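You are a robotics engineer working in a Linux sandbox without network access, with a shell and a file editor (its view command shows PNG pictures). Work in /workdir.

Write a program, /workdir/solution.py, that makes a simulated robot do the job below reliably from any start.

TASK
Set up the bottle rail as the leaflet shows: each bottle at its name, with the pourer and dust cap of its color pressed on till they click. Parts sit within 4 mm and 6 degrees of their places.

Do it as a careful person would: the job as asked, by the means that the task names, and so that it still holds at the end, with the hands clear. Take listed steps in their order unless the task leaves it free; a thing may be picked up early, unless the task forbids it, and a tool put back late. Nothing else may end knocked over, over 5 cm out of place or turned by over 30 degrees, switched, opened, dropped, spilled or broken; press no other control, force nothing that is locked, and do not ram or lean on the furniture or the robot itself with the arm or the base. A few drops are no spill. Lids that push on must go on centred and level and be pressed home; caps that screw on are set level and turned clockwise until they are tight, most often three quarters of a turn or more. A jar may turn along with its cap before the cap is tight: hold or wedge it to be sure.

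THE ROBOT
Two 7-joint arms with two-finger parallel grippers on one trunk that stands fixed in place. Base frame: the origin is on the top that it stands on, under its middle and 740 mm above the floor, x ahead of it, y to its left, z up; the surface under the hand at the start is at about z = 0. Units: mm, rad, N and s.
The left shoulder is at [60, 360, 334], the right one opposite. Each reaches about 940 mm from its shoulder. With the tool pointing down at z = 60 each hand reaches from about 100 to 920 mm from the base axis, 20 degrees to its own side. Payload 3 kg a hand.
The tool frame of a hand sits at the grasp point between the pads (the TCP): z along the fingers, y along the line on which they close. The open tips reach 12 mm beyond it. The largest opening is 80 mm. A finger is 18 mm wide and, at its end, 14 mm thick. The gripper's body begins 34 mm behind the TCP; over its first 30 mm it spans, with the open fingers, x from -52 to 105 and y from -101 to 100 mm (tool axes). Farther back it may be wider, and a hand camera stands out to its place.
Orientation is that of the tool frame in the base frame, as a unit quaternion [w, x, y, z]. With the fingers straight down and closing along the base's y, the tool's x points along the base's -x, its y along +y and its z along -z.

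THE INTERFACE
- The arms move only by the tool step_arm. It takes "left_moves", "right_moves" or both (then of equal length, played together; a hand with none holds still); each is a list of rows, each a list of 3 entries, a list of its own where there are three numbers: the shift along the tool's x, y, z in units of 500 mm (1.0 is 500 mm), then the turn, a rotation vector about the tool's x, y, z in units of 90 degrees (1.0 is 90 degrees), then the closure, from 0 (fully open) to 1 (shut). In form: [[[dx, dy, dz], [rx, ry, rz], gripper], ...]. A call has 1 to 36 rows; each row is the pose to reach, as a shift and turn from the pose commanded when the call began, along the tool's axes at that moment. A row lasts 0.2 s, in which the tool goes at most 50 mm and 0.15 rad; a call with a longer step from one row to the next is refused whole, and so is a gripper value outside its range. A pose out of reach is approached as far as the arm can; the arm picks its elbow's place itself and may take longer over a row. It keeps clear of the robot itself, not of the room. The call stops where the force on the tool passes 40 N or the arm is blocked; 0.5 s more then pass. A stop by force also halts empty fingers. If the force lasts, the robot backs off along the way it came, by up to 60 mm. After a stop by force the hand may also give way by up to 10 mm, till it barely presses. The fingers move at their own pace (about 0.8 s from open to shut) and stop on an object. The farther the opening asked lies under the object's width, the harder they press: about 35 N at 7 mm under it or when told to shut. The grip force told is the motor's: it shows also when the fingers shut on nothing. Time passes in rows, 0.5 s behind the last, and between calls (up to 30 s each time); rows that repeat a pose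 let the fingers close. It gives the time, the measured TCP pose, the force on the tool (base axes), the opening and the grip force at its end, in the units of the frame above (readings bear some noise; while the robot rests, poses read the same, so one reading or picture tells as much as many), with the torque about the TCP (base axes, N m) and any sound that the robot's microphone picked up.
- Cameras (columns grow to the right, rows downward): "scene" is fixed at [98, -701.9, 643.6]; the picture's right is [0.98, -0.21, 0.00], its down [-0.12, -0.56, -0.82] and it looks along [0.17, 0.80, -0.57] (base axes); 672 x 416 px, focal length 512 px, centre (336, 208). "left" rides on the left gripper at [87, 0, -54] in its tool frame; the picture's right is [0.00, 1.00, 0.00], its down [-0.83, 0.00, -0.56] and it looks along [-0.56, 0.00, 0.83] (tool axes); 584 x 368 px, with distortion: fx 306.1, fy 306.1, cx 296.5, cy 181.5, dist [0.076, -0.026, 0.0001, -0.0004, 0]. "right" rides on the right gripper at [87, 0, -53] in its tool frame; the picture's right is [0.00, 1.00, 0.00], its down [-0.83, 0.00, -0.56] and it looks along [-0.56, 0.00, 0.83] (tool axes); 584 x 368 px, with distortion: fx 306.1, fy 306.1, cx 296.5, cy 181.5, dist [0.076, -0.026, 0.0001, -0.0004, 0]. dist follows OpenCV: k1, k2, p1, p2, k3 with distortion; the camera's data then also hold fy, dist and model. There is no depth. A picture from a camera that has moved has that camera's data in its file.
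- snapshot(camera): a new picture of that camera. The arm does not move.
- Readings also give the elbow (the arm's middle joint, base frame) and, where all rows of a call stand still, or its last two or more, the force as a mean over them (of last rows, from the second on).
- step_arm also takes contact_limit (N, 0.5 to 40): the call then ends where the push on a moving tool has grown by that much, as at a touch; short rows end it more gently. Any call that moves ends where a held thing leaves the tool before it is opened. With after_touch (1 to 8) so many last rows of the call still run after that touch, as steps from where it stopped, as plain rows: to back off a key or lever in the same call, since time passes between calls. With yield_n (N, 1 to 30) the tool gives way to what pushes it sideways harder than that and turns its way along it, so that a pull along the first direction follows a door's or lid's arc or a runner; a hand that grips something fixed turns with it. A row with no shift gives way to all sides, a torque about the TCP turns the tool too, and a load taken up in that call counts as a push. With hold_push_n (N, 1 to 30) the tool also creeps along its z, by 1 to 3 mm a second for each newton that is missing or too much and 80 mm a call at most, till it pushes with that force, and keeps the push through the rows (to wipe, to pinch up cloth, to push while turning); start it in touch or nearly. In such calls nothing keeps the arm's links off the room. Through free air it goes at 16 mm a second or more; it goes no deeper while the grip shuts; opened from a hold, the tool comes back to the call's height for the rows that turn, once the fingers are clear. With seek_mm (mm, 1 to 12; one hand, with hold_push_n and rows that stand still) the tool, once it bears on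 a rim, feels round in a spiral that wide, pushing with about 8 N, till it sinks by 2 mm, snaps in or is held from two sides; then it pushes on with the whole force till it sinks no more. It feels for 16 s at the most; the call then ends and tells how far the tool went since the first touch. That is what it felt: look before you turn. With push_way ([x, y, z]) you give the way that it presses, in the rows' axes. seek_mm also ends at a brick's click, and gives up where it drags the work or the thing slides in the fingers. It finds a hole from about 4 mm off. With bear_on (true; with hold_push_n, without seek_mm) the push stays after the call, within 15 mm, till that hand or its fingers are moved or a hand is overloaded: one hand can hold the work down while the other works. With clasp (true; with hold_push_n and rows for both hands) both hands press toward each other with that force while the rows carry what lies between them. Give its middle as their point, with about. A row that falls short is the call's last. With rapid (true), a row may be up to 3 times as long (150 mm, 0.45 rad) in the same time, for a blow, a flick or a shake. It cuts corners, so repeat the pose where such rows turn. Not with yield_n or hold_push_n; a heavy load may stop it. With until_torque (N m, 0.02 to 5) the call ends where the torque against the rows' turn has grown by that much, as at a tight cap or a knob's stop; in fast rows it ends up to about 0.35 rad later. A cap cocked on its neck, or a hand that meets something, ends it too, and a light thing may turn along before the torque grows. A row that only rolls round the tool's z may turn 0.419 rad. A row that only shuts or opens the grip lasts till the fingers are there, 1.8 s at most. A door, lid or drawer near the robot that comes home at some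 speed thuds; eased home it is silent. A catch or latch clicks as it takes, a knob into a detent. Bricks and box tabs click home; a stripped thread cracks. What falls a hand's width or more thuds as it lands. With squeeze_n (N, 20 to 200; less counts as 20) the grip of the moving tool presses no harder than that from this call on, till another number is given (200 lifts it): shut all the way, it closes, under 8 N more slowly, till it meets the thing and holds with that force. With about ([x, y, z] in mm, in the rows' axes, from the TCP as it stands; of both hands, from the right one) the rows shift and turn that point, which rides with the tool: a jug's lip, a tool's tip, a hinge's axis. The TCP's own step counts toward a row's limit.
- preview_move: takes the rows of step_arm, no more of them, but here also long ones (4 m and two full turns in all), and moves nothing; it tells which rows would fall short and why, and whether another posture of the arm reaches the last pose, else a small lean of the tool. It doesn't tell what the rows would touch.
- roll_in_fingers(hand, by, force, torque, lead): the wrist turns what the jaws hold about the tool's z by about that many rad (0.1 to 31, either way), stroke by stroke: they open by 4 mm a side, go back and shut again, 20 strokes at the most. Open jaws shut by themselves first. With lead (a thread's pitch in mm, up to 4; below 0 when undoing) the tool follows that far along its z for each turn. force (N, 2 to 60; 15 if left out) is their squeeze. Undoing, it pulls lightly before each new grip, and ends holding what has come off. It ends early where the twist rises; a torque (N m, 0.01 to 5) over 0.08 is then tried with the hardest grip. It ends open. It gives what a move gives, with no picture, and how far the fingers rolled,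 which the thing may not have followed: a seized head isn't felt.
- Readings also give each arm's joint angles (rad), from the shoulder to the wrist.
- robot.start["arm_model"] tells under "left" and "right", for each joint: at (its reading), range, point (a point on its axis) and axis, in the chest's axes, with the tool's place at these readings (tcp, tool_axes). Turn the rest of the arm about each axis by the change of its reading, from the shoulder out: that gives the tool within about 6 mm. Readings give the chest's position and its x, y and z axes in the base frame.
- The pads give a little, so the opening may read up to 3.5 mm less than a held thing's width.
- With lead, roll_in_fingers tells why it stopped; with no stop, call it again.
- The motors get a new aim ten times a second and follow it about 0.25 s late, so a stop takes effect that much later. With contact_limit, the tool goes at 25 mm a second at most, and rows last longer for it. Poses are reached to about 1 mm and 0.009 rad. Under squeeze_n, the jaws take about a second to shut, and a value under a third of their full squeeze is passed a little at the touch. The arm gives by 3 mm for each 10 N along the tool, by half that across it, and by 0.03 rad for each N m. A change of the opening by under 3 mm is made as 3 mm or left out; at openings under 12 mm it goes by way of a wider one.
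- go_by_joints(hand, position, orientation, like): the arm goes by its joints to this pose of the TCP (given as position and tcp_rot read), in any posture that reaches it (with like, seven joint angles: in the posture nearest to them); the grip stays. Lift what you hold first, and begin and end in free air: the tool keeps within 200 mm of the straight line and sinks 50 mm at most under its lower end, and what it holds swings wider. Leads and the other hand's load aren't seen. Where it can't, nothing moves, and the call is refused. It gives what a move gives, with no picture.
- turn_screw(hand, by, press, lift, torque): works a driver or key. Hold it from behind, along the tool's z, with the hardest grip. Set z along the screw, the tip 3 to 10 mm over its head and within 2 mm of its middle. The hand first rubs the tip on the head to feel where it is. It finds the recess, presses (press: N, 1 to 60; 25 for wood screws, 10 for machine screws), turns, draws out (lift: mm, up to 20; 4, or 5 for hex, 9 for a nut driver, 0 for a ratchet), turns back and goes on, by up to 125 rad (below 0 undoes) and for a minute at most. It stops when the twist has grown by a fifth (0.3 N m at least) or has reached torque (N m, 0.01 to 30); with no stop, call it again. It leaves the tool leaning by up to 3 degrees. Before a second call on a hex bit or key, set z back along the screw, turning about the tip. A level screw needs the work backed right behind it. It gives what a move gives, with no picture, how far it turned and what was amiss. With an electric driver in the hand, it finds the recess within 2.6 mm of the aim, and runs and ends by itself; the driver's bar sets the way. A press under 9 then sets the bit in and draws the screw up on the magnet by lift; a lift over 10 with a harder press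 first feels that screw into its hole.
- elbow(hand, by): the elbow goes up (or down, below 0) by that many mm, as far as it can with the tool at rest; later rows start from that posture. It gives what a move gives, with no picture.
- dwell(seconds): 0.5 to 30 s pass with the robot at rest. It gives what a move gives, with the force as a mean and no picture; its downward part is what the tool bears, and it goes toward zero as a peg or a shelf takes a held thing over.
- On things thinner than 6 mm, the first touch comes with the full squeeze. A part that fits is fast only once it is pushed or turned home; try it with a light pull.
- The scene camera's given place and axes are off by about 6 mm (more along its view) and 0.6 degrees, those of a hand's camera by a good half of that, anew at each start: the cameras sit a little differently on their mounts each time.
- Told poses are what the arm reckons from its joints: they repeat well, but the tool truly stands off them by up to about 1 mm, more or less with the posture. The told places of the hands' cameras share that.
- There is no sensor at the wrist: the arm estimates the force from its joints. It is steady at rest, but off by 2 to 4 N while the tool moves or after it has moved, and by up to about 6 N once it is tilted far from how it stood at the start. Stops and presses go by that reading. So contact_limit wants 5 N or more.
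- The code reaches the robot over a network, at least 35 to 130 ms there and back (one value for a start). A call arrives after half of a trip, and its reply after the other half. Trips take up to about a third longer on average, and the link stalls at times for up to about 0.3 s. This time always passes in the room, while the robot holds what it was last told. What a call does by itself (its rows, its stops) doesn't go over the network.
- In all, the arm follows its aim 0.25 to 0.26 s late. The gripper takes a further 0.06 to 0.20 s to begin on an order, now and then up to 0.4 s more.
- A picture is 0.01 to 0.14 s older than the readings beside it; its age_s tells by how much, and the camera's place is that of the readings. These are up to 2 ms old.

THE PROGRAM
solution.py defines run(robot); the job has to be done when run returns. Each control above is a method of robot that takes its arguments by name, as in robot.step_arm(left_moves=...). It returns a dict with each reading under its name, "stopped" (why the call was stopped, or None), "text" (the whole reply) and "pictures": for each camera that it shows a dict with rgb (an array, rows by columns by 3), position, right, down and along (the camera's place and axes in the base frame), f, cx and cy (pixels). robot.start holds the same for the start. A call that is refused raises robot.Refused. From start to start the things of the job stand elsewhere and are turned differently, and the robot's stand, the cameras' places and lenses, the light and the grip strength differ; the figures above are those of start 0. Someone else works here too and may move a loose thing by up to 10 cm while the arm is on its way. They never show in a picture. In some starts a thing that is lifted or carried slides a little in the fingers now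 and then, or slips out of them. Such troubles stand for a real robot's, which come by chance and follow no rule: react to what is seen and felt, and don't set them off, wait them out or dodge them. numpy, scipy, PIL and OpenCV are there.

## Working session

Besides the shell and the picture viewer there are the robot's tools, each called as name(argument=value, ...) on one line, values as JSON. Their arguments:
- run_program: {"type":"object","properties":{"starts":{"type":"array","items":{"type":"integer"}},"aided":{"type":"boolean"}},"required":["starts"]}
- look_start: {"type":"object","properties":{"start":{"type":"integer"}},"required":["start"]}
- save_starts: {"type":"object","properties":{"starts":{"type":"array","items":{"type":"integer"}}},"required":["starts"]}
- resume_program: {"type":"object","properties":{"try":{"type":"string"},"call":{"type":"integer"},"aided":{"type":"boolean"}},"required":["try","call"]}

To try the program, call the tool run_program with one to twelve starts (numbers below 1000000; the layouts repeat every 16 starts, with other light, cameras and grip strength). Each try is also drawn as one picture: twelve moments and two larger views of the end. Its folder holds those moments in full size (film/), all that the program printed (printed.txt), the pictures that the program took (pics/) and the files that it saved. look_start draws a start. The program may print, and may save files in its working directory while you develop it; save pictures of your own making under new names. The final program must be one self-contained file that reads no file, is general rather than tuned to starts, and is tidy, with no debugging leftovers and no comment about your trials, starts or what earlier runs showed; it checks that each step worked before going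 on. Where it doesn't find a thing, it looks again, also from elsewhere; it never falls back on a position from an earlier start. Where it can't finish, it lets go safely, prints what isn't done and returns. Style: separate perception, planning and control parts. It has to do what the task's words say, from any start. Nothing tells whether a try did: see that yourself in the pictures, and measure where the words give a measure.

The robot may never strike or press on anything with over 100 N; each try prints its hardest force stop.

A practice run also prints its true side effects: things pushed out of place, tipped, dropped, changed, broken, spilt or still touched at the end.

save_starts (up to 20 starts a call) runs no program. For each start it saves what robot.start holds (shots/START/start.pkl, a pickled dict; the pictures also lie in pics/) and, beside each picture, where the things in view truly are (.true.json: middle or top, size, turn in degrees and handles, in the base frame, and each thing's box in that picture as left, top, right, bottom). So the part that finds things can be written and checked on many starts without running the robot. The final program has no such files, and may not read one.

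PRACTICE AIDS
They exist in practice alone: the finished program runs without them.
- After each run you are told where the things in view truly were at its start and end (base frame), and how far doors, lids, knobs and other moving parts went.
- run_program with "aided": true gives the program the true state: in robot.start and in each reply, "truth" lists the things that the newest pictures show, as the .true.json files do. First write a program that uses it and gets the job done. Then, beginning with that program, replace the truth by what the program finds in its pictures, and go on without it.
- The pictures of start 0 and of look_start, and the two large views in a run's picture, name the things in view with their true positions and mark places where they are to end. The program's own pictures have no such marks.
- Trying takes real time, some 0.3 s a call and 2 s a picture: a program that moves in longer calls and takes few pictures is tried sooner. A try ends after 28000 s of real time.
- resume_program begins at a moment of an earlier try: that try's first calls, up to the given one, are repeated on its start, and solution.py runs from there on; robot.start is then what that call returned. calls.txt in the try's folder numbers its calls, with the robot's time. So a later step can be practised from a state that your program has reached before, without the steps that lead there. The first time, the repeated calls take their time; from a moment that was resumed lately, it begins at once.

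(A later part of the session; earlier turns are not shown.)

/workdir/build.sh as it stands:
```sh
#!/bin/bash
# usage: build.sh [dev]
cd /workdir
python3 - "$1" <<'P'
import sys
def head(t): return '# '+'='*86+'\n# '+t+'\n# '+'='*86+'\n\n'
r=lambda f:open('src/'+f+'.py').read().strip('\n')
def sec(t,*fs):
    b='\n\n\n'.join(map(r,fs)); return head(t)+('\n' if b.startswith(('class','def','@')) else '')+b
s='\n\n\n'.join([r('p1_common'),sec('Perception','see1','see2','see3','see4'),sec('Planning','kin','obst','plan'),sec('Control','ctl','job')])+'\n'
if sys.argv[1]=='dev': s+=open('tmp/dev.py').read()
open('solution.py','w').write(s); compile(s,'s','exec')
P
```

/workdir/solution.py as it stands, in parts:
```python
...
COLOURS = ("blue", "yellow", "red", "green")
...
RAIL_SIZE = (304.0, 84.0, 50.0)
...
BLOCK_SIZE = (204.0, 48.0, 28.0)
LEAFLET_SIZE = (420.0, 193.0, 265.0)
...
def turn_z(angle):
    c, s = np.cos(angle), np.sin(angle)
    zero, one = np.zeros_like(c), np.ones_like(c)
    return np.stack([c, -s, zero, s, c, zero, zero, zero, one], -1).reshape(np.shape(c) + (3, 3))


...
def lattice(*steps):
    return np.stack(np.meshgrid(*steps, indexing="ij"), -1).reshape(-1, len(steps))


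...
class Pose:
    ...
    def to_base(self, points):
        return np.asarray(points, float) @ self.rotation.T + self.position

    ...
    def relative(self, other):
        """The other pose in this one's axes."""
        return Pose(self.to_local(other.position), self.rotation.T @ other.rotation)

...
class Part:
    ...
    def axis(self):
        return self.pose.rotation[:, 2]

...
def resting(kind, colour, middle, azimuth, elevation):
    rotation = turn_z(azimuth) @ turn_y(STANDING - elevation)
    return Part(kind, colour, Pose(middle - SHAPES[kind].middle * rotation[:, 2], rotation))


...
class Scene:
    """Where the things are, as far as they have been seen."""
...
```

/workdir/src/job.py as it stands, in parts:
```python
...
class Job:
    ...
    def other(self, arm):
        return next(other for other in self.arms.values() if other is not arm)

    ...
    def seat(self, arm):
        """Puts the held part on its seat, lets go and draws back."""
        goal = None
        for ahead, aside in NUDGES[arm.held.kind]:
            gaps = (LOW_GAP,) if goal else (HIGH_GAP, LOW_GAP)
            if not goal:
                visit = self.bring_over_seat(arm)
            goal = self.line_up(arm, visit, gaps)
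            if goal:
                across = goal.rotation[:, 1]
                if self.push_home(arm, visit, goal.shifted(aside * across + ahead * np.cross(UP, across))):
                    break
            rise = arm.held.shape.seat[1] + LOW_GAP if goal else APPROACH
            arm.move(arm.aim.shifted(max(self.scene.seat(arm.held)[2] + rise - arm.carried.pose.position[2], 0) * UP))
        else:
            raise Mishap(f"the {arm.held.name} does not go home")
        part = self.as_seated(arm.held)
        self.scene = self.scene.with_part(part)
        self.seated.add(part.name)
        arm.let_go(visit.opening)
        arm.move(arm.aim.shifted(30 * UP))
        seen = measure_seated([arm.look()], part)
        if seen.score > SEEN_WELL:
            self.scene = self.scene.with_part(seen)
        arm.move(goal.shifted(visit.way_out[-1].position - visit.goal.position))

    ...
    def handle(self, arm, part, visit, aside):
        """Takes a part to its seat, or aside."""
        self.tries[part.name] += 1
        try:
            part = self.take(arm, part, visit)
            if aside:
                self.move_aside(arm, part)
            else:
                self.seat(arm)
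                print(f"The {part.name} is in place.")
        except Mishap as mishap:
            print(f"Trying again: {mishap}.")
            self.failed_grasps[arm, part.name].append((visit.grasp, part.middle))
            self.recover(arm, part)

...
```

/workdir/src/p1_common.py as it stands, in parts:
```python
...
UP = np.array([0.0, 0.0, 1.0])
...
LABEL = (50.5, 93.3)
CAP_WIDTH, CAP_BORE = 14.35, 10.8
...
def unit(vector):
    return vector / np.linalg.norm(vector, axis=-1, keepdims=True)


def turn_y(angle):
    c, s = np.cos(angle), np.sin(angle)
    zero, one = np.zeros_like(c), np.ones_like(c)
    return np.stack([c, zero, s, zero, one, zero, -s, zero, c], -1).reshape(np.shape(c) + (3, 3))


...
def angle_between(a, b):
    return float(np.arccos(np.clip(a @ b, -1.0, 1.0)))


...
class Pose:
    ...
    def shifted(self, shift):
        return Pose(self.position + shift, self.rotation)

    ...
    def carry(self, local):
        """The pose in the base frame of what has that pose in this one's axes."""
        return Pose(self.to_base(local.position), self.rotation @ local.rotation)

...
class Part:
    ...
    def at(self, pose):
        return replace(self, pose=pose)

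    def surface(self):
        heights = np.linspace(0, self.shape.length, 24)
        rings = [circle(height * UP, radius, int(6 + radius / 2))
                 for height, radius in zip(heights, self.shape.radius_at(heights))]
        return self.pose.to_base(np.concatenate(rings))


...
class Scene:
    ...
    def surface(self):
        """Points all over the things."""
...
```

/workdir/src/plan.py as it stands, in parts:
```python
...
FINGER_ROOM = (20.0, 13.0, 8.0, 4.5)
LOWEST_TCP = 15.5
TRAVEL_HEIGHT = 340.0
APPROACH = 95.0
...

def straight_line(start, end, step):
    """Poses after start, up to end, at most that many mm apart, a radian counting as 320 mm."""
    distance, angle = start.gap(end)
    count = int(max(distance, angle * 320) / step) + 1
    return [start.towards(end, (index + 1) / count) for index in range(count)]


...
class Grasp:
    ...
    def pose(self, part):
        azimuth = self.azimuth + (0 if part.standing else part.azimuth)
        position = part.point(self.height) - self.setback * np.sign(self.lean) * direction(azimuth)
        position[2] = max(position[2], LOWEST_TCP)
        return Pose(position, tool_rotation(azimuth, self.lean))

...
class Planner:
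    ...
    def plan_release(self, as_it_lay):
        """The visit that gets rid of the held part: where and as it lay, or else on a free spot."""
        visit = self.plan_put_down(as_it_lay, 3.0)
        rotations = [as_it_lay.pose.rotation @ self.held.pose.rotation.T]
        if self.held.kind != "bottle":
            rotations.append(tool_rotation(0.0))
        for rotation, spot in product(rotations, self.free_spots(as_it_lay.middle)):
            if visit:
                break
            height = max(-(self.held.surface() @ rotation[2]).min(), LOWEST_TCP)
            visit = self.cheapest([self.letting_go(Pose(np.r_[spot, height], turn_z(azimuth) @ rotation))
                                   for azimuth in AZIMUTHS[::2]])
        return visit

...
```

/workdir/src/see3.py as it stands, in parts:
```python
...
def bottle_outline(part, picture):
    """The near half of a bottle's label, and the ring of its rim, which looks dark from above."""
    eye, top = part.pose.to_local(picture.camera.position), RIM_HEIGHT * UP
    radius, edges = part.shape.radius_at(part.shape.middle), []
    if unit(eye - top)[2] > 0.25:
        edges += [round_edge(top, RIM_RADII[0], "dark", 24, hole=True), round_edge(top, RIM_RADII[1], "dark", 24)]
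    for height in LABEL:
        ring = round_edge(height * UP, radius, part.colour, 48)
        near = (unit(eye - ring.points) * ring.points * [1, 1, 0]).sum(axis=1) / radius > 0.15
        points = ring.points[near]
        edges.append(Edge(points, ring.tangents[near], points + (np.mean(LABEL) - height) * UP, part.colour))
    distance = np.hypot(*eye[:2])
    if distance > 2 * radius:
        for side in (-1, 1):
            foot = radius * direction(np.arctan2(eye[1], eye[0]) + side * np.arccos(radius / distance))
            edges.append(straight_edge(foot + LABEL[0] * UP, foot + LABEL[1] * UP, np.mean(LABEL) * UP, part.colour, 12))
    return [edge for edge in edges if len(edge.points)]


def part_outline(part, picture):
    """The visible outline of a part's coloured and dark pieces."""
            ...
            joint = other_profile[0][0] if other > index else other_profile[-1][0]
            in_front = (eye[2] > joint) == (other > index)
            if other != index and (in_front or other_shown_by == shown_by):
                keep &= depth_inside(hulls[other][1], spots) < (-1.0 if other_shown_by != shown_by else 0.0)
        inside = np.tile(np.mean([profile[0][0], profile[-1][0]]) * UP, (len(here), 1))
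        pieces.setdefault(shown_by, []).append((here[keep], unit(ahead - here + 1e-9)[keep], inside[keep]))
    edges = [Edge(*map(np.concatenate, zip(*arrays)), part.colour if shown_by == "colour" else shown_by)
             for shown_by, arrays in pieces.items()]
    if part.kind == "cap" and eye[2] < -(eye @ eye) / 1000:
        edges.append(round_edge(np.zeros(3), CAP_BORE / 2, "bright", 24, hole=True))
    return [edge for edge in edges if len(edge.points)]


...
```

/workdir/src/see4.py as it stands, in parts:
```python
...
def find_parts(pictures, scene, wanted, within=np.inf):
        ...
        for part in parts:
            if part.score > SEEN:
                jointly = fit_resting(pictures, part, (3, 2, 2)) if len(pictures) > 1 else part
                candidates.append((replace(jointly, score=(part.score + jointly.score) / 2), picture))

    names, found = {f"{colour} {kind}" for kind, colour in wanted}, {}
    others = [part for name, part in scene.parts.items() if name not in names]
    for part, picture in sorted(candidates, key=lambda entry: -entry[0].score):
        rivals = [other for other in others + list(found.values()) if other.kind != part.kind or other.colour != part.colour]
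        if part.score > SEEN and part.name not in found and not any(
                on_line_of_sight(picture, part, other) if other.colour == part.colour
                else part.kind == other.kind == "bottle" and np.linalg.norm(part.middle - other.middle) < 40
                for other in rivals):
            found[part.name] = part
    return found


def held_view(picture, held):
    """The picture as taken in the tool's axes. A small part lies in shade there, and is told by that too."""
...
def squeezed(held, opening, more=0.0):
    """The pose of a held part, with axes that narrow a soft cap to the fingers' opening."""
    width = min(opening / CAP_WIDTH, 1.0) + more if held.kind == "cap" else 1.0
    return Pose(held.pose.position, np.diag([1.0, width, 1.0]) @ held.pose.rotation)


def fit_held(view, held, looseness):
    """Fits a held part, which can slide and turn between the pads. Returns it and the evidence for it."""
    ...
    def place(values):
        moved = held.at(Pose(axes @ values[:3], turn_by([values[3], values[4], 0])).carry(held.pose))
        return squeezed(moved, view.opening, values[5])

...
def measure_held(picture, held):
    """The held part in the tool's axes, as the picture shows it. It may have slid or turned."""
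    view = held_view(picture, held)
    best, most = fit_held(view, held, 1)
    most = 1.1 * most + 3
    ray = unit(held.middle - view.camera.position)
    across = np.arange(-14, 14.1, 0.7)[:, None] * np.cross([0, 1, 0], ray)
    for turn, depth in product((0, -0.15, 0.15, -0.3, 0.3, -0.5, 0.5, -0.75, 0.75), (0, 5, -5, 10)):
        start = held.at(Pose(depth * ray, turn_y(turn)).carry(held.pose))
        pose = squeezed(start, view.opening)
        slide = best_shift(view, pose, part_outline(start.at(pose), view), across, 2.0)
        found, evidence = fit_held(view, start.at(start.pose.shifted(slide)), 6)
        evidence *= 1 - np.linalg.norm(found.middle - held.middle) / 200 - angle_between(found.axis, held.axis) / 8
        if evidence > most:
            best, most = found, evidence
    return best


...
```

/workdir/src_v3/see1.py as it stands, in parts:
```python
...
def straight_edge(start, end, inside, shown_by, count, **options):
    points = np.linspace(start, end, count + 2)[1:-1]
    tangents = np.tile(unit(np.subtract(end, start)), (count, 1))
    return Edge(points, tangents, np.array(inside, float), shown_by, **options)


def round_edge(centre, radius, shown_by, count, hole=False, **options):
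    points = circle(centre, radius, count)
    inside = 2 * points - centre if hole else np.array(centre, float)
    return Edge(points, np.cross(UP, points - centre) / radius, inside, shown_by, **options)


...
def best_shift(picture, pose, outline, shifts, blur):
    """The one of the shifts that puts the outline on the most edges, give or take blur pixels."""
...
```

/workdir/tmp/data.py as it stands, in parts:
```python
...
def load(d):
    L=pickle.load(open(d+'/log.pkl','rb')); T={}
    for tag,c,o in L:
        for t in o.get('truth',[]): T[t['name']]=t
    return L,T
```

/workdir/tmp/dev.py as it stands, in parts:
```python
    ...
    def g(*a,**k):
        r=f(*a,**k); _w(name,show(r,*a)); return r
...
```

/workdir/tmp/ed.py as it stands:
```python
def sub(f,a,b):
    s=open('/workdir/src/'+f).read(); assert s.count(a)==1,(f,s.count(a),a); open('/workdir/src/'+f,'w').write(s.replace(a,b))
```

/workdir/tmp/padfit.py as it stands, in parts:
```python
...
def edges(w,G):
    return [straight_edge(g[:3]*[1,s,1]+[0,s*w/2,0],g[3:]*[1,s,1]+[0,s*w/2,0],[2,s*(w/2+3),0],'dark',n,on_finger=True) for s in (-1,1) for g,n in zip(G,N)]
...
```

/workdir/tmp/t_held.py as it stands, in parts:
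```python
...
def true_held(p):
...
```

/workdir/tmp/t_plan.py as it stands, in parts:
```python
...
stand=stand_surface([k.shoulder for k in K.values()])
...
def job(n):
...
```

View /workdir/tmp/v.png

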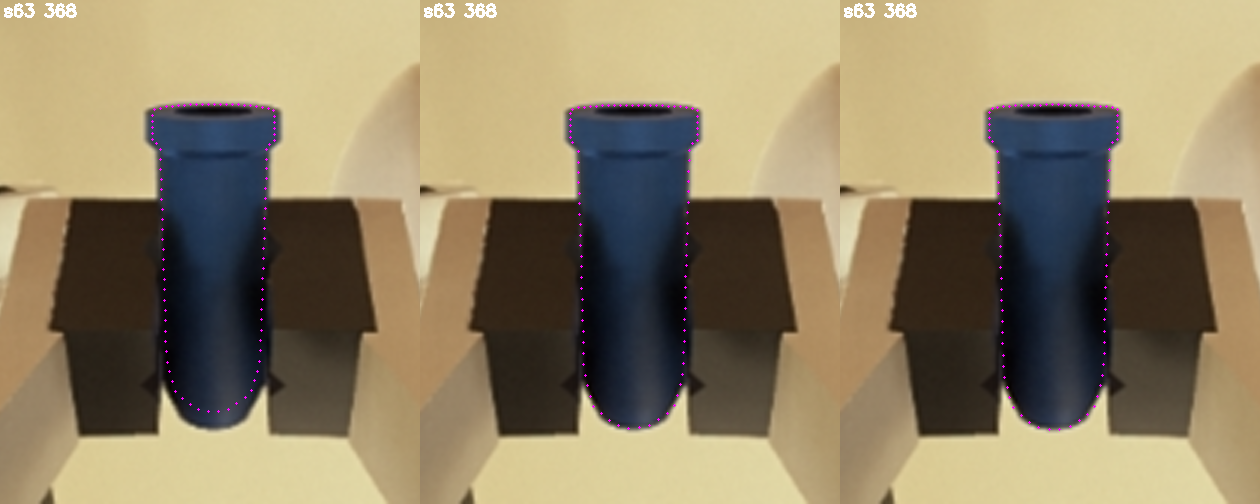

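```bash
cd /workdir/tmp; cat mk_held.py; ls ../runs; du -sh ../runs; df -h /workdir | tail -1
```

```text
from lib import *
import glob
out=[]
for r in sorted(glob.glob('/workdir/runs/*/looks.pkl')):
    run=r.split('/')[-2]
    for e in pickle.load(open(r,'rb')):
        if e['held']: e['run']=run; out.append(e)
os.makedirs('/workdir/runs/held',exist_ok=True)
pickle.dump(out,open('/workdir/runs/held/looks.pkl','wb'))
print(len(out),Counter(e['held'][0] for e in out))
002_start0
003_start0
004_start0
005_start16
006_start16
007_start32
009_start36
009_start37
010_start38
010_start39
010_start40
010_start41
010_start42
010_start43
010_start44
011_start45
011_start46
011_start47
011_start48
011_start49
011_start50
011_start51
012_start0
013_start3
014_start3
015_start0
015_start3
015_start5
016_start5
017_start0
017_start3
017_start5
018_start2
018_start3
019_start52
019_start53
019_start56
019_start57
019_start61
019_start66
020_start66
021_start66
022_start52
022_start53
022_start54
022_start55
022_start58
022_start59
023_start53
024_start60
024_start62
024_start63
024_start64
024_start65
024_start67
held
2.8G	../runs
/dev/vda        252G  4.3G   77G   6% /
```

```bash
cd /workdir/tmp; export OMP_NUM_THREADS=1 OPENBLAS_NUM_THREADS=1; rm ../runs/held/looks.pkl; python3 mk_held.py; (time python3 t_held.py cap) 2>&1 | tail -40
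```

```text
882 Counter({'cap': 354, 'bottle': 271, 'pourer': 257})
mode 0 lat pct [0.5 1.  2.5] axial [0.4 0.9 2.5] tilt [0.4 1.1 2.7] score [0.57 0.62 0.88] t 0.70
mode 1 lat pct [0.8 2.3 8. ] axial [0.6 1.5 3.8] tilt [0.7 1.8 3.2] score [0.58 0.64 0.9 ] t 0.70
mode 2 lat pct [0.7 1.5 3.6] axial [0.6 1.3 2.9] tilt [ 0.6  1.9 22.6] score [0.56 0.64 0.91] t 0.69
mode 3 lat pct [0.7 1.5 5.2] axial [0.5 1.3 2.9] tilt [0.6 1.8 7.8] score [0.57 0.64 0.91] t 0.69
015_start0 442 bring_over_seat yellow [1.   3.86 1.89 1.97 0.82]
019_start56 485 line_up yellow [1.   4.41 1.47 1.28 0.79]
019_start56 510 enter yellow [3.   2.39 0.23 7.78 0.64]
019_start57 412 bring_over_seat blue [1.   5.97 0.76 1.31 0.9 ]
019_start57 418 line_up blue [1.   5.11 0.93 0.99 0.85]
019_start61 306 bring_over_seat green [1.   4.2  1.   0.64 0.85]
019_start61 312 line_up green [1.   4.12 0.57 0.54 0.87]
019_start61 366 line_up yellow [1.   4.24 0.69 0.41 0.84]
019_start61 388 enter yellow [1.   5.43 0.86 0.9  0.9 ]
019_start61 505 enter blue [1.   3.62 0.76 0.7  0.62]
019_start66 415 line_up red [1.   4.75 3.79 2.48 0.87]
019_start66 418 line_up red [1.   4.17 2.67 1.89 0.89]
019_start66 476 line_up blue [1.   4.03 1.88 1.16 0.88]
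022_start52 384 check_held green [1.   3.66 2.29 0.89 0.88]
022_start54 327 check_held yellow [1.   6.6  1.22 0.58 0.82]
022_start58 318 check_held yellow [1.   4.86 1.02 1.84 0.89]
022_start58 361 check_held blue [2.   3.59 1.73 0.71 0.83]
022_start59 411 check_held blue [1.   3.87 0.43 1.14 0.83]
024_start60 297 check_held yellow [1.   5.21 0.53 0.8  0.88]
024_start63 371 check_held blue [1.   8.04 1.86 1.38 0.77]
024_start64 449 enter red [ 2.    0.37  0.31 22.62  0.72]
024_start64 449 enter red [3.   5.23 1.09 1.11 0.62]
024_start65 310 check_held green [ 2.    3.38  0.31 10.2   0.83]
024_start65 316 check_held green [2.   2.2  0.01 6.8  0.89]
24 of 1364

real	8m28.721s
user	15m59.044s
sys	0m3.664s
```

```bash
cd /workdir/tmp; export OMP_NUM_THREADS=1 OPENBLAS_NUM_THREADS=1; python3 - <<'E'
from ed import sub
sub('see3.py','''    if part.kind == "cap" and eye[2] < -(eye @ eye) / 1000:
        edges.append(round_edge(np.zeros(3), CAP_BORE / 2, "bright", 24, hole=True))
''','''    bore_pixels = -CAP_BORE * picture.focal[0] * eye[2] / (eye @ eye)
    if part.kind == "cap" and bore_pixels > 4:
        edges.append(round_edge(np.zeros(3), CAP_BORE / 2, "bright", int(min(6 * bore_pixels - 20, 24)), hole=True))
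''')
E
cat > t_cand.py <<'E'
import sys; sys.argv=[sys.argv[0],sys.argv[1]]
src=open('t_held.py').read().split("def one(i)")[0]; exec(src)
def cands(picture,held):
    view=held_view(picture,held); out=[]
    def add(start,loose):
        f,ev=fit_held(view,start,loose); sup=f.score
        out.append((f,ev,_last[0].support,_last[0].points))
    add(held,1)
    ray = unit(held.middle - view.camera.position)
    across = np.arange(-14, 14.1, 0.7)[:, None] * np.cross([0, 1, 0], ray)
    for turn, depth in product((0, -0.15, 0.15, -0.3, 0.3, -0.5, 0.5, -0.75, 0.75), (0, 5, -5, 10)):
        start = held.at(Pose(depth * ray, turn_y(turn)).carry(held.pose))
        pose = squeezed(start, view.opening)
        slide = best_shift(view, pose, part_outline(start.at(pose), view), across, 2.0)
        add(start.at(start.pose.shifted(slide)), 6)
    return out
_last=[None]; _fo=fit_outline
def fit_outline(*a):
    _last[0]=_fo(*a); return _last[0]
def one(i):
    p=L[i]; t=true_held(p); rng=np.random.default_rng(i); out=[]
    for mode in range(4):
        slide=np.zeros(3); turn=0
        if mode in (1,3): a=rng.uniform(-.8,.8); slide=rng.uniform(3,10)*np.array([np.sin(a),0,np.cos(a)])
        if mode in (2,3): turn=rng.choice([-1,1])*rng.uniform(.08,.6 if kind!='bottle' else .3)
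        if kind=='bottle': slide=-t.axis*np.linalg.norm(slide)
        prior=t.at(Pose(np.zeros(3),turn_y(turn)).carry(t.pose.shifted(-slide+rng.normal(0,.5,3)*[1,.4,1])))
        rows=[]
        for r,ev,sup,pts in cands(p,prior):
            e=r.pose.position-t.pose.position; ax=e@t.axis
            rows.append((np.linalg.norm(e-ax*t.axis),abs(ax),np.degrees(angle_between(r.axis,t.axis)),sup,pts,np.linalg.norm(r.middle-prior.middle),angle_between(r.axis,prior.axis)))
        out.append(rows)
    p.__dict__.pop('maps',None)
    return out
R=np.array(Pool(2).map(one,range(len(L))))
pickle.dump((R,[(p.run,p.n,p.by[-1],p.held.colour) for p in L]),open('cand_%s.pkl'%kind,'wb'))
E
time python3 t_cand.py cap
```

```text
multiprocessing.pool.RemoteTraceback: 
"""
Traceback (most recent call last):
  File "/workdir/tmp/t_cand.py", line 29, in one
    for r,ev,sup,pts in cands(p,prior):
                        ~~~~~^^^^^^^^^
  File "/workdir/tmp/t_cand.py", line 8, in cands
    add(held,1)
    ~~~^^^^^^^^
  File "/workdir/tmp/t_cand.py", line 7, in add
    out.append((f,ev,_last[0].support,_last[0].points))
                     ^^^^^^^^^^^^^^^^
AttributeError: 'NoneType' object has no attribute 'support'
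"""

The above exception was the direct cause of the following exception:

Traceback (most recent call last):
  File "/workdir/tmp/t_cand.py", line 35, in <module>
    R=np.array(Pool(2).map(one,range(len(L))))
               ~~~~~~~~~~~^^^^^^^^^^^^^^^^^^^
AttributeError: 'NoneType' object has no attribute 'support'

real	0m3.007s
user	0m1.684s
sys	0m1.556s
```

```bash
cd /workdir/tmp; export OMP_NUM_THREADS=1 OPENBLAS_NUM_THREADS=1; python3 - <<'E'
s=open('t_cand.py').read()
s=s.replace("    _last[0]=_fo(*a); return _last[0]\n","    _last[0]=_fo(*a); return _last[0]\nimport lib; lib.fit_outline=fit_outline\n")
open('t_cand.py','w').write(s)
E
time python3 t_cand.py cap
```

```text
real	8m8.325s
user	15m50.653s
sys	0m3.518s
```

```bash
cd /workdir/tmp; cat > t_sel.py <<'E'
import pickle,sys,numpy as np
np.set_printoptions(suppress=True,linewidth=200)
R,N=pickle.load(open('cand_%s.pkl'%sys.argv[1],'rb'))
lat,ax,tilt,sup,pts,dm,da=np.moveaxis(R,-1,0)
def ev(name,E,mul,add,show=False,dd=200,aa=8):
    S=E*(1-dm/dd-da/aa); S[...,0]=mul*E[...,0]+add
    k=S.argmax(-1)[...,None]; g=lambda a:np.take_along_axis(a,k,-1)[...,0]
    l,a,t=g(lat),g(ax),g(tilt); bad=(l>3.5)|(a>4)|(t>6)
    print(name,mul,add,dd,aa,'bad',bad.sum(0),'lat90',np.percentile(l,90,axis=0).round(1),'lat99',np.percentile(l,99,axis=0).round(1),'max',l.max(0).round(1),'tilt max',t.max(0).round(0))
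    if show:
        for i,m in zip(*np.nonzero(bad)): print('   ',N[i],m,l[i,m].round(1),a[i,m].round(1),t[i,m].round(1),int(k[i,m,0]))
for name,E in (('lin',(sup-.4)*pts),('sqrt',(sup-.4)*7*np.sqrt(pts)),('lin.5',(sup-.5)*pts),('sqrt.5',(sup-.5)*7*np.sqrt(pts))):
    for mul,add in ((1.1,3),(1.05,2),(1.0,2),(1,1),(1,0)):
        ev(name,E,mul,add)
E
python3 t_sel.py cap
```

```text
lin 1.1 3 200 8 bad [ 0 17  4  1] lat90 [1.  2.2 1.6 1.5] lat99 [1.7 5.  2.9 2.7] max [2.5 6.6 3.5 3.5] tilt max [ 3.  4. 23.  3.]
lin 1.05 2 200 8 bad [0 4 2 1] lat90 [1.2 1.5 1.5 1.5] lat99 [2.3 3.9 2.5 2.7] max [2.5 5.1 3.5 3.5] tilt max [ 4.  4. 23.  3.]
lin 1.0 2 200 8 bad [0 2 2 1] lat90 [1.3 1.5 1.5 1.5] lat99 [2.5 2.8 2.5 2.7] max [3.4 5.1 3.5 3.5] tilt max [ 4.  4. 23.  3.]
lin 1 1 200 8 bad [2 1 2 1] lat90 [1.5 1.5 1.5 1.5] lat99 [2.6 2.5 2.5 2.7] max [4.3 4.9 3.5 3.5] tilt max [ 5.  4. 23.  3.]
lin 1 0 200 8 bad [2 1 2 1] lat90 [1.5 1.5 1.5 1.5] lat99 [2.6 2.5 2.5 2.7] max [4.3 4.9 3.5 3.5] tilt max [ 5.  4. 23.  3.]
sqrt 1.1 3 200 8 bad [ 0 23  5  7] lat90 [1.  2.7 1.5 1.5] lat99 [1.6 5.3 3.1 2.4] max [2.1 6.6 3.5 3.5] tilt max [ 3. 22. 23. 29.]
sqrt 1.05 2 200 8 bad [1 8 4 6] lat90 [1.2 1.7 1.5 1.5] lat99 [2.2 4.6 2.8 2.4] max [2.5 6.  3.5 3.5] tilt max [23. 28. 23. 29.]
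sqrt 1.0 2 200 8 bad [1 6 3 6] lat90 [1.3 1.5 1.5 1.5] lat99 [2.5 3.9 2.8 2.4] max [3.1 6.  3.5 3.5] tilt max [23. 28. 23. 29.]
sqrt 1 1 200 8 bad [1 4 3 6] lat90 [1.5 1.5 1.5 1.5] lat99 [2.5 2.8 2.8 2.4] max [3.2 5.1 3.5 3.5] tilt max [23. 28. 23. 29.]
sqrt 1 0 200 8 bad [2 4 3 6] lat90 [1.5 1.5 1.5 1.5] lat99 [2.6 2.8 2.8 2.4] max [3.5 4.5 3.5 3.5] tilt max [23. 28. 23. 29.]
lin.5 1.1 3 200 8 bad [ 0 10  3  5] lat90 [1.1 1.9 1.5 1.6] lat99 [1.9 4.7 2.5 2.5] max [2.5 6.  3.5 3.5] tilt max [ 3. 22. 23. 29.]
lin.5 1.05 2 200 8 bad [1 3 2 5] lat90 [1.3 1.5 1.5 1.6] lat99 [2.5 3.2 2.5 2.5] max [3.2 5.1 3.5 3.5] tilt max [23. 22. 23. 29.]
lin.5 1.0 2 200 8 bad [1 2 2 5] lat90 [1.5 1.5 1.5 1.6] lat99 [2.5 2.5 2.5 2.5] max [3.2 5.1 3.5 3.5] tilt max [23. 22. 23. 29.]
lin.5 1 1 200 8 bad [2 2 2 5] lat90 [1.5 1.5 1.5 1.6] lat99 [2.5 2.5 2.5 2.5] max [3.5 5.1 3.5 3.5] tilt max [23. 22. 23. 29.]
lin.5 1 0 200 8 bad [2 1 2 5] lat90 [1.5 1.5 1.5 1.6] lat99 [2.5 2.4 2.5 2.5] max [3.5 3.4 3.5 3.5] tilt max [23. 22. 23. 29.]
sqrt.5 1.1 3 200 8 bad [ 2 24  7 16] lat90 [1.  2.3 1.5 1.6] lat99 [2.  5.3 3.4 3. ] max [12.2  6.6 12.2  3.9] tilt max [23. 41. 27. 40.]
sqrt.5 1.05 2 200 8 bad [ 2 16  7 15] lat90 [1.2 1.7 1.5 1.6] lat99 [2.4 5.  3.4 3. ] max [12.2  6.6 12.2  3.9] tilt max [23. 41. 27. 40.]
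sqrt.5 1.0 2 200 8 bad [ 2 14  6 15] lat90 [1.4 1.6 1.5 1.6] lat99 [2.5 4.8 3.4 3. ] max [12.2  6.6 12.2  3.9] tilt max [23. 41. 27. 40.]
sqrt.5 1 1 200 8 bad [ 5 13  6 15] lat90 [1.5 1.5 1.5 1.6] lat99 [2.7 4.2 3.4 3. ] max [12.2  7.1 12.2  3.9] tilt max [29. 41. 27. 40.]
sqrt.5 1 0 200 8 bad [ 6 13  6 15] lat90 [1.5 1.5 1.5 1.6] lat99 [3.  4.2 3.4 3. ] max [12.2  7.1 12.2  3.9] tilt max [29. 41. 27. 40.]
```

```bash
cd /workdir/tmp; export OMP_NUM_THREADS=1 OPENBLAS_NUM_THREADS=1; time python3 t_cand.py pourer; python3 t_sel.py pourer | head -5
```

```text
lin 1.1 3 200 8 bad [0 2 3 3] lat90 [1.8 2.2 2.2 2.2] lat99 [2.5 3.2 3.1 3.2] max [3.1 3.9 3.8 3.8] tilt max [5. 6. 7. 6.]
lin 1.05 2 200 8 bad [0 2 3 3] lat90 [1.9 2.2 2.2 2.2] lat99 [2.5 3.2 3.1 3.2] max [3.1 3.9 3.8 3.8] tilt max [5. 6. 7. 6.]
lin 1.0 2 200 8 bad [1 2 3 3] lat90 [2.  2.2 2.2 2.2] lat99 [3.  3.2 3.1 3.2] max [3.8 3.9 3.8 3.8] tilt max [5. 6. 7. 6.]
lin 1 1 200 8 bad [1 2 3 3] lat90 [2.2 2.2 2.2 2.2] lat99 [3.2 3.2 3.1 3.2] max [3.8 3.9 3.8 3.8] tilt max [5. 6. 7. 6.]
lin 1 0 200 8 bad [1 2 3 3] lat90 [2.2 2.2 2.2 2.2] lat99 [3.2 3.2 3.1 3.2] max [3.8 3.9 3.8 3.8] tilt max [5. 6. 7. 6.]
real	8m58.216s
user	17m11.800s
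sys	0m2.212s
```

```bash
cd /workdir/tmp; python3 - <<'E'
from ed import sub
sub('see4.py','most = 1.1 * most + 3','most = 1.04 * most + 2')
sub('plan.py','''        position[2] = max(position[2], LOWEST_TCP)
        return Pose''','''        position[2] = max(position[2], lowest_tcp(self.lean))
        return Pose''')
sub('plan.py','''LOWEST_TCP = 15.5
''','')
sub('plan.py','''def straight_line(''','''def lowest_tcp(lean):
    """The least height of the TCP at which the corners of the finger tips stay off the table."""
    return max(12 * np.cos(lean) + 9 * abs(np.sin(lean)) + 1.4, 15.5)


def straight_line(''')
sub('plan.py','''            height = max(-(self.held.surface() @ rotation[2]).min(), LOWEST_TCP)''','''            lowest = lowest_tcp(angle_between(rotation[:, 2], -UP))
            height = max(-(self.held.surface() @ rotation[2]).min(), lowest)''')
sub('job.py','''                self.seat(arm)
                print(f"The {part.name} is in place.")
''','''                self.seat(arm)
''')
sub('job.py','''        self.seated.add(part.name)
        arm.let_go''','''        self.seated.add(part.name)
        print(f"The {part.name} is in place.")
        arm.let_go''')
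E
grep -n LOWEST ../src/*.py; cat t_plan.py; cat data.py; awk 'length>120{print FILENAME": "FNR": "length}' ../src/*.py; ls ../shots | head -50
```

```text
from lib import *
import time
S=pickle.load(open('scenes.pkl','rb')); K={h:Kinematics(S['model'][h],np.array([0,0,334.])) for h in ('left','right')}
stand=stand_surface([k.shoulder for k in K.values()])
def scene(n):
    sc=Scene(plates=list(COLOURS),**{k:Pose(np.array(c)*[1,1,0],turn_z(y)) for k,(c,y) in S[n]['fix'].items()})
    for a in S[n]['parts']: p=resting(*a); sc.parts[p.name]=p
    return sc
def park(h):
    return Arm.HOME
def slant(part,v):
    a=v.goal.relative(part.pose).rotation[:,2]; return np.degrees(np.arctan2(-a[0],-a[2]))
def PL(h,sc): o='left' if h=='right' else 'right'; return Planner(K[h],park(h),sc,np.r_[stand,K[o].surface(park(o))])
def direct(sc,p):
    best=bh=None
    for h in (('left','right') if p.kind=='bottle' else ('right','left')):
        if best and best.cost<2.5: break
        v=PL(h,sc).plan_take(p,best.cost-.5 if best else np.inf)
        if v: best,bh=v,h
    return best,bh
def job(n):
    sc=scene(n); out='%2d'%n; t0=time.time()
    for kind in SHAPES:
        out+=' '; todo=list(COLOURS); again=[]
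        while todo:
            c=todo.pop(0); p=sc.parts[c+' '+kind]; best,bh=direct(sc,p)
            if best and best.cost<4.5:
                if best.cost>3: out+='|%s%s%s l%.0f s%.0f h%d o%d c%.1f w%d '%(c[0],kind[0],bh[0].upper(),np.degrees(best.grasp.lean),slant(p,best),best.grasp.height,best.opening,best.cost,len(best.waypoints))
            elif c not in again: again.append(c); todo.append(c); continue
            else:
                out+='|%s%s HARD %s %s '%(c[0],kind[0],best and round(best.cost,1),p.middle[:2].round()); t1=time.time()
                G=[(v.cost,h,v) for h in K for v in [PL(h,sc).plan_grab(p)] if v]
                if G:
                    _,h,v=min(G); out+=h[0]+' a%.0f l%.0f h%d c%.1f '%(np.degrees(v.grasp.azimuth),np.degrees(v.grasp.lean),v.grasp.height,v.cost); t2=time.time()
                    m=plan_move_aside(p,PL(h,sc).later(v.posture,sc.without(p),v.grasp.hold(p)),[PL(k,sc) for k in ('right','left')])
                    out+='-> %s %.0fs+%.0fs '%(m and m.middle[:2].round(),t2-t1,time.time()-t2)
                else: out+='NO GRAB'
            sc.parts[p.name]=p.at(Pose(sc.seat(p),np.eye(3)))
    return out+' %.0fs'%(time.time()-t0)
if __name__=='__main__':
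    from multiprocessing import Pool
    for s in Pool(2).imap(job,[int(a) for a in sys.argv[1:]] or range(16)): print(s,flush=True)
import pickle,glob,numpy as np
RUNS=sorted(glob.glob('/workdir/runs/009_*')+glob.glob('/workdir/runs/010_*')+glob.glob('/workdir/runs/011_*'))
def load(d):
    L=pickle.load(open(d+'/log.pkl','rb')); T={}
    for tag,c,o in L:
        for t in o.get('truth',[]): T[t['name']]=t
    return L,T
../src/see3.py: 116: 121
../src/see4.py: 53: 125
0
1
10
11
12
13
14
15
16
17
18
19
2
20
21
22
23
24
25
26
27
28
29
3
30
31
32
33
34
35
4
5
6
7
8
9
```

```bash
cd /workdir/tmp; python3 - <<'E'
from ed import sub
sub('see3.py','''            edges.append(straight_edge(foot + LABEL[0] * UP, foot + LABEL[1] * UP, np.mean(LABEL) * UP, part.colour, 12))''','''            start, end = foot + np.outer(LABEL, UP)
            edges.append(straight_edge(start, end, np.mean(LABEL) * UP, part.colour, 12))''')
sub('see4.py','''        rivals = [other for other in others + list(found.values()) if other.kind != part.kind or other.colour != part.colour]
''','''        rivals = [other for other in others + list(found.values()) if other.name != part.name]
''')
E
python3 - <<'E'
import pickle,numpy as np
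np.set_printoptions(suppress=True,linewidth=220)
S=pickle.load(open('scenes.pkl','rb'))
for n in range(16):
    f=S[n]['fix']; print(n,' '.join('%s(%d,%d,%d)'%(k[0],c[0],c[1],np.degrees(y)) for k,(c,y) in f.items()),'|',' '.join('%s(%d,%d%s)'%(a[0][0],a[2][0],a[2][1],'' if a[4]<1 or a[0]=='bottle' else 'S') for a in sorted(S[n]['parts'],key=lambda a:a[0])))
E
```

```text
0 r(338,52,9) b(356,-244,-92) l(650,43,-85) | b(262,373) b(437,215) b(307,266) b(394,327) c(173,-189) c(184,-76) c(277,-72) c(279,-166) p(355,-269S) p(386,-118) p(421,-272) p(356,-219S)
1 r(274,55,164) b(385,-250,-90) l(656,40,-92) | b(287,403) b(495,236) b(333,251) b(417,358) c(211,-247) c(213,-116) c(335,-97) c(311,-258S) p(431,-258) p(478,-57) p(481,-290) p(500,-156)
2 r(317,149,7) b(457,-148,-76) l(661,38,-91) | b(343,276) b(346,362) b(158,256) b(484,396) c(103,-225) c(114,-104) c(215,-145) c(220,-198) p(463,-172S) p(251,-48) p(528,-306) p(451,-123S)
3 r(334,199,-51) b(416,-70,-84) l(612,176,-99) | b(210,485) b(314,492) b(266,395) b(431,504) c(302,-273) c(204,-143) c(332,-52) c(267,-73) p(418,-95S) p(408,4S) p(504,-112) p(413,-45S)
4 r(316,69,164) b(485,-207,-66) l(631,203,-89) | b(213,424) b(381,268) b(191,275) b(464,400) c(266,-294) c(89,-92) c(266,-159) c(240,-235) p(495,-230S) p(343,-127) p(285,-351) p(475,-184S)
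5 r(315,66,26) b(385,-250,-90) l(661,37,-91) | b(207,328) b(396,226) b(343,378) b(440,315) c(253,-374) c(163,-110) c(261,-99) c(223,-298) p(332,-298) p(353,-79) p(472,-324) p(385,-225S)
6 r(256,135,-28) b(415,-138,-89) l(600,137,-80) | b(202,533) b(376,350) b(218,363) b(456,553) c(187,-266) c(295,-4) c(294,-65) c(268,-181) p(416,-163S) p(413,-63S) p(595,-153) p(414,-113S)
7 r(280,112,0) b(385,-200,-90) l(578,-18,-83) | b(357,304) b(564,287) b(195,232) b(319,448) c(307,-213) c(196,-116) c(253,-7) c(116,-177) p(385,-225S) p(413,-10) p(228,-343) p(385,-175S)
8 r(276,18,-90) b(410,-226,-70) l(647,45,-94) | b(361,373) b(468,155) b(173,220) b(577,352) c(318,-338) c(91,-216) c(395,-81) c(210,-313) p(476,-233) p(385,-156S) p(484,-290) p(402,-203S)
9 r(297,150,0) b(426,-176,-89) l(611,127,-98) | b(248,439) b(438,310) b(246,333) b(517,482) c(87,-223) c(338,-101) c(273,-65) c(303,-224) p(427,-201S) p(425,-101S) p(428,-251S) p(426,-151S)
10 r(309,84,171) b(384,-166,-76) l(624,79,-82) | b(209,387) b(334,245) b(404,386) b(433,489) c(104,-176) c(190,-197) c(199,-86) c(245,-132) p(390,-190S) p(366,-93S) p(299,-328) p(378,-142S)
11 r(263,128,135) b(397,-221,-89) l(594,79,-107) | b(179,441) b(467,440) b(427,355) b(337,455) c(303,-317) c(88,-89) c(200,-68) c(259,-203) p(397,-246S) p(391,-80) p(398,-296S) p(397,-196S)
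12 r(352,129,144) b(367,-194,-103) l(641,26,-83) | b(200,433) b(615,342) b(370,389) b(526,429) c(145,-238) c(153,-116) c(268,-97) c(279,-261) p(362,-218S) p(384,-121S) p(454,-322) p(373,-169S)
13 r(293,103,-96) b(391,-188,-88) l(581,-17,-93) | b(264,510) b(403,300) b(149,203) b(463,393) c(186,-303) c(199,-162) c(316,-94) c(246,-272) p(258,-176) p(388,-113S) p(477,-287) p(390,-163S)
14 r(336,262,-136) b(436,-73,-90) l(629,71,-82) | b(137,464) b(483,454) b(283,507) b(488,601) c(168,-201) c(210,71) c(185,-12) c(252,-70) p(436,-98S) p(436,2S) p(505,-244) p(436,-48S)
15 r(272,166,-21) b(364,-52,-81) l(590,167,-90) | b(348,552) b(437,409) b(306,329) b(431,502) c(170,-158) c(175,3) c(265,-10) c(299,-242) p(496,-144) p(352,22S) p(410,-268) p(360,-27S)
```

```bash
cd /workdir/tmp; cat > t_rand.py <<'E'
import t_plan
from t_plan import *
base_scene=t_plan.scene
def flat(p): return p[:,:2]
def random_scene(seed):
    rng=np.random.default_rng(seed); b=base_scene(seed%16); taken=[flat(stand[stand[:,2]<160])]
    def free(pts,gap): return cKDTree(np.concatenate(taken)).query(flat(pts))[0].min()>gap and pts[:,0].max()<745 and pts[:,1].max()<700
    def fill(size): return lattice(np.linspace(-.5,.5,30),np.linspace(-.5,.5,14),[0])*size
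    sc=Scene(plates=list(COLOURS))
    for name,size,s,a in (('leaflet',LEAFLET_SIZE,25,.12),('rail',RAIL_SIZE,30,.5),('block',BLOCK_SIZE,30,.2)):
        o=getattr(b,name)
        for k in range(1000):
            f=max(1-k/500,0); P=Pose(o.position+f*np.r_[rng.normal(0,s,2),0],o.rotation@turn_z(f*rng.normal(0,a)))
            if free(P.to_base(fill(size)),20): break
        setattr(sc,name,P); taken.append(flat(P.to_base(fill(size))))
    for p in b.parts.values():
        if p.kind=='pourer' and p.standing: sc.parts[p.name]=p.at(sc.block.carry(b.block.relative(p.pose))); continue
        for k in range(3000):
            m=p.middle+np.r_[rng.normal(0,40+k/30,2),0]; q=resting(p.kind,p.colour,m,rng.uniform(-np.pi,np.pi),np.arcsin(p.axis[2].clip(-1,1)))
            if 85<m[0]<625 and -400<m[1]<610 and free(q.surface(),25): break
        sc.parts[p.name]=q; taken.append(flat(q.surface()))
    return sc
t_plan.scene=random_scene
if __name__=='__main__':
    for n in range(int(sys.argv[1]),int(sys.argv[2])):
        try: print(job(n),flush=True)
        except Exception as e:
            import traceback; print(n,'CRASH',traceback.format_exc(),flush=True)
E
export OMP_NUM_THREADS=1 OPENBLAS_NUM_THREADS=1; nohup nice python3 t_rand.py 100 164 > rand1.txt 2>&1 &
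cd /workdir; ./build.sh; wc solution.py
```

```text
 2131 11036 99406 solution.py
```

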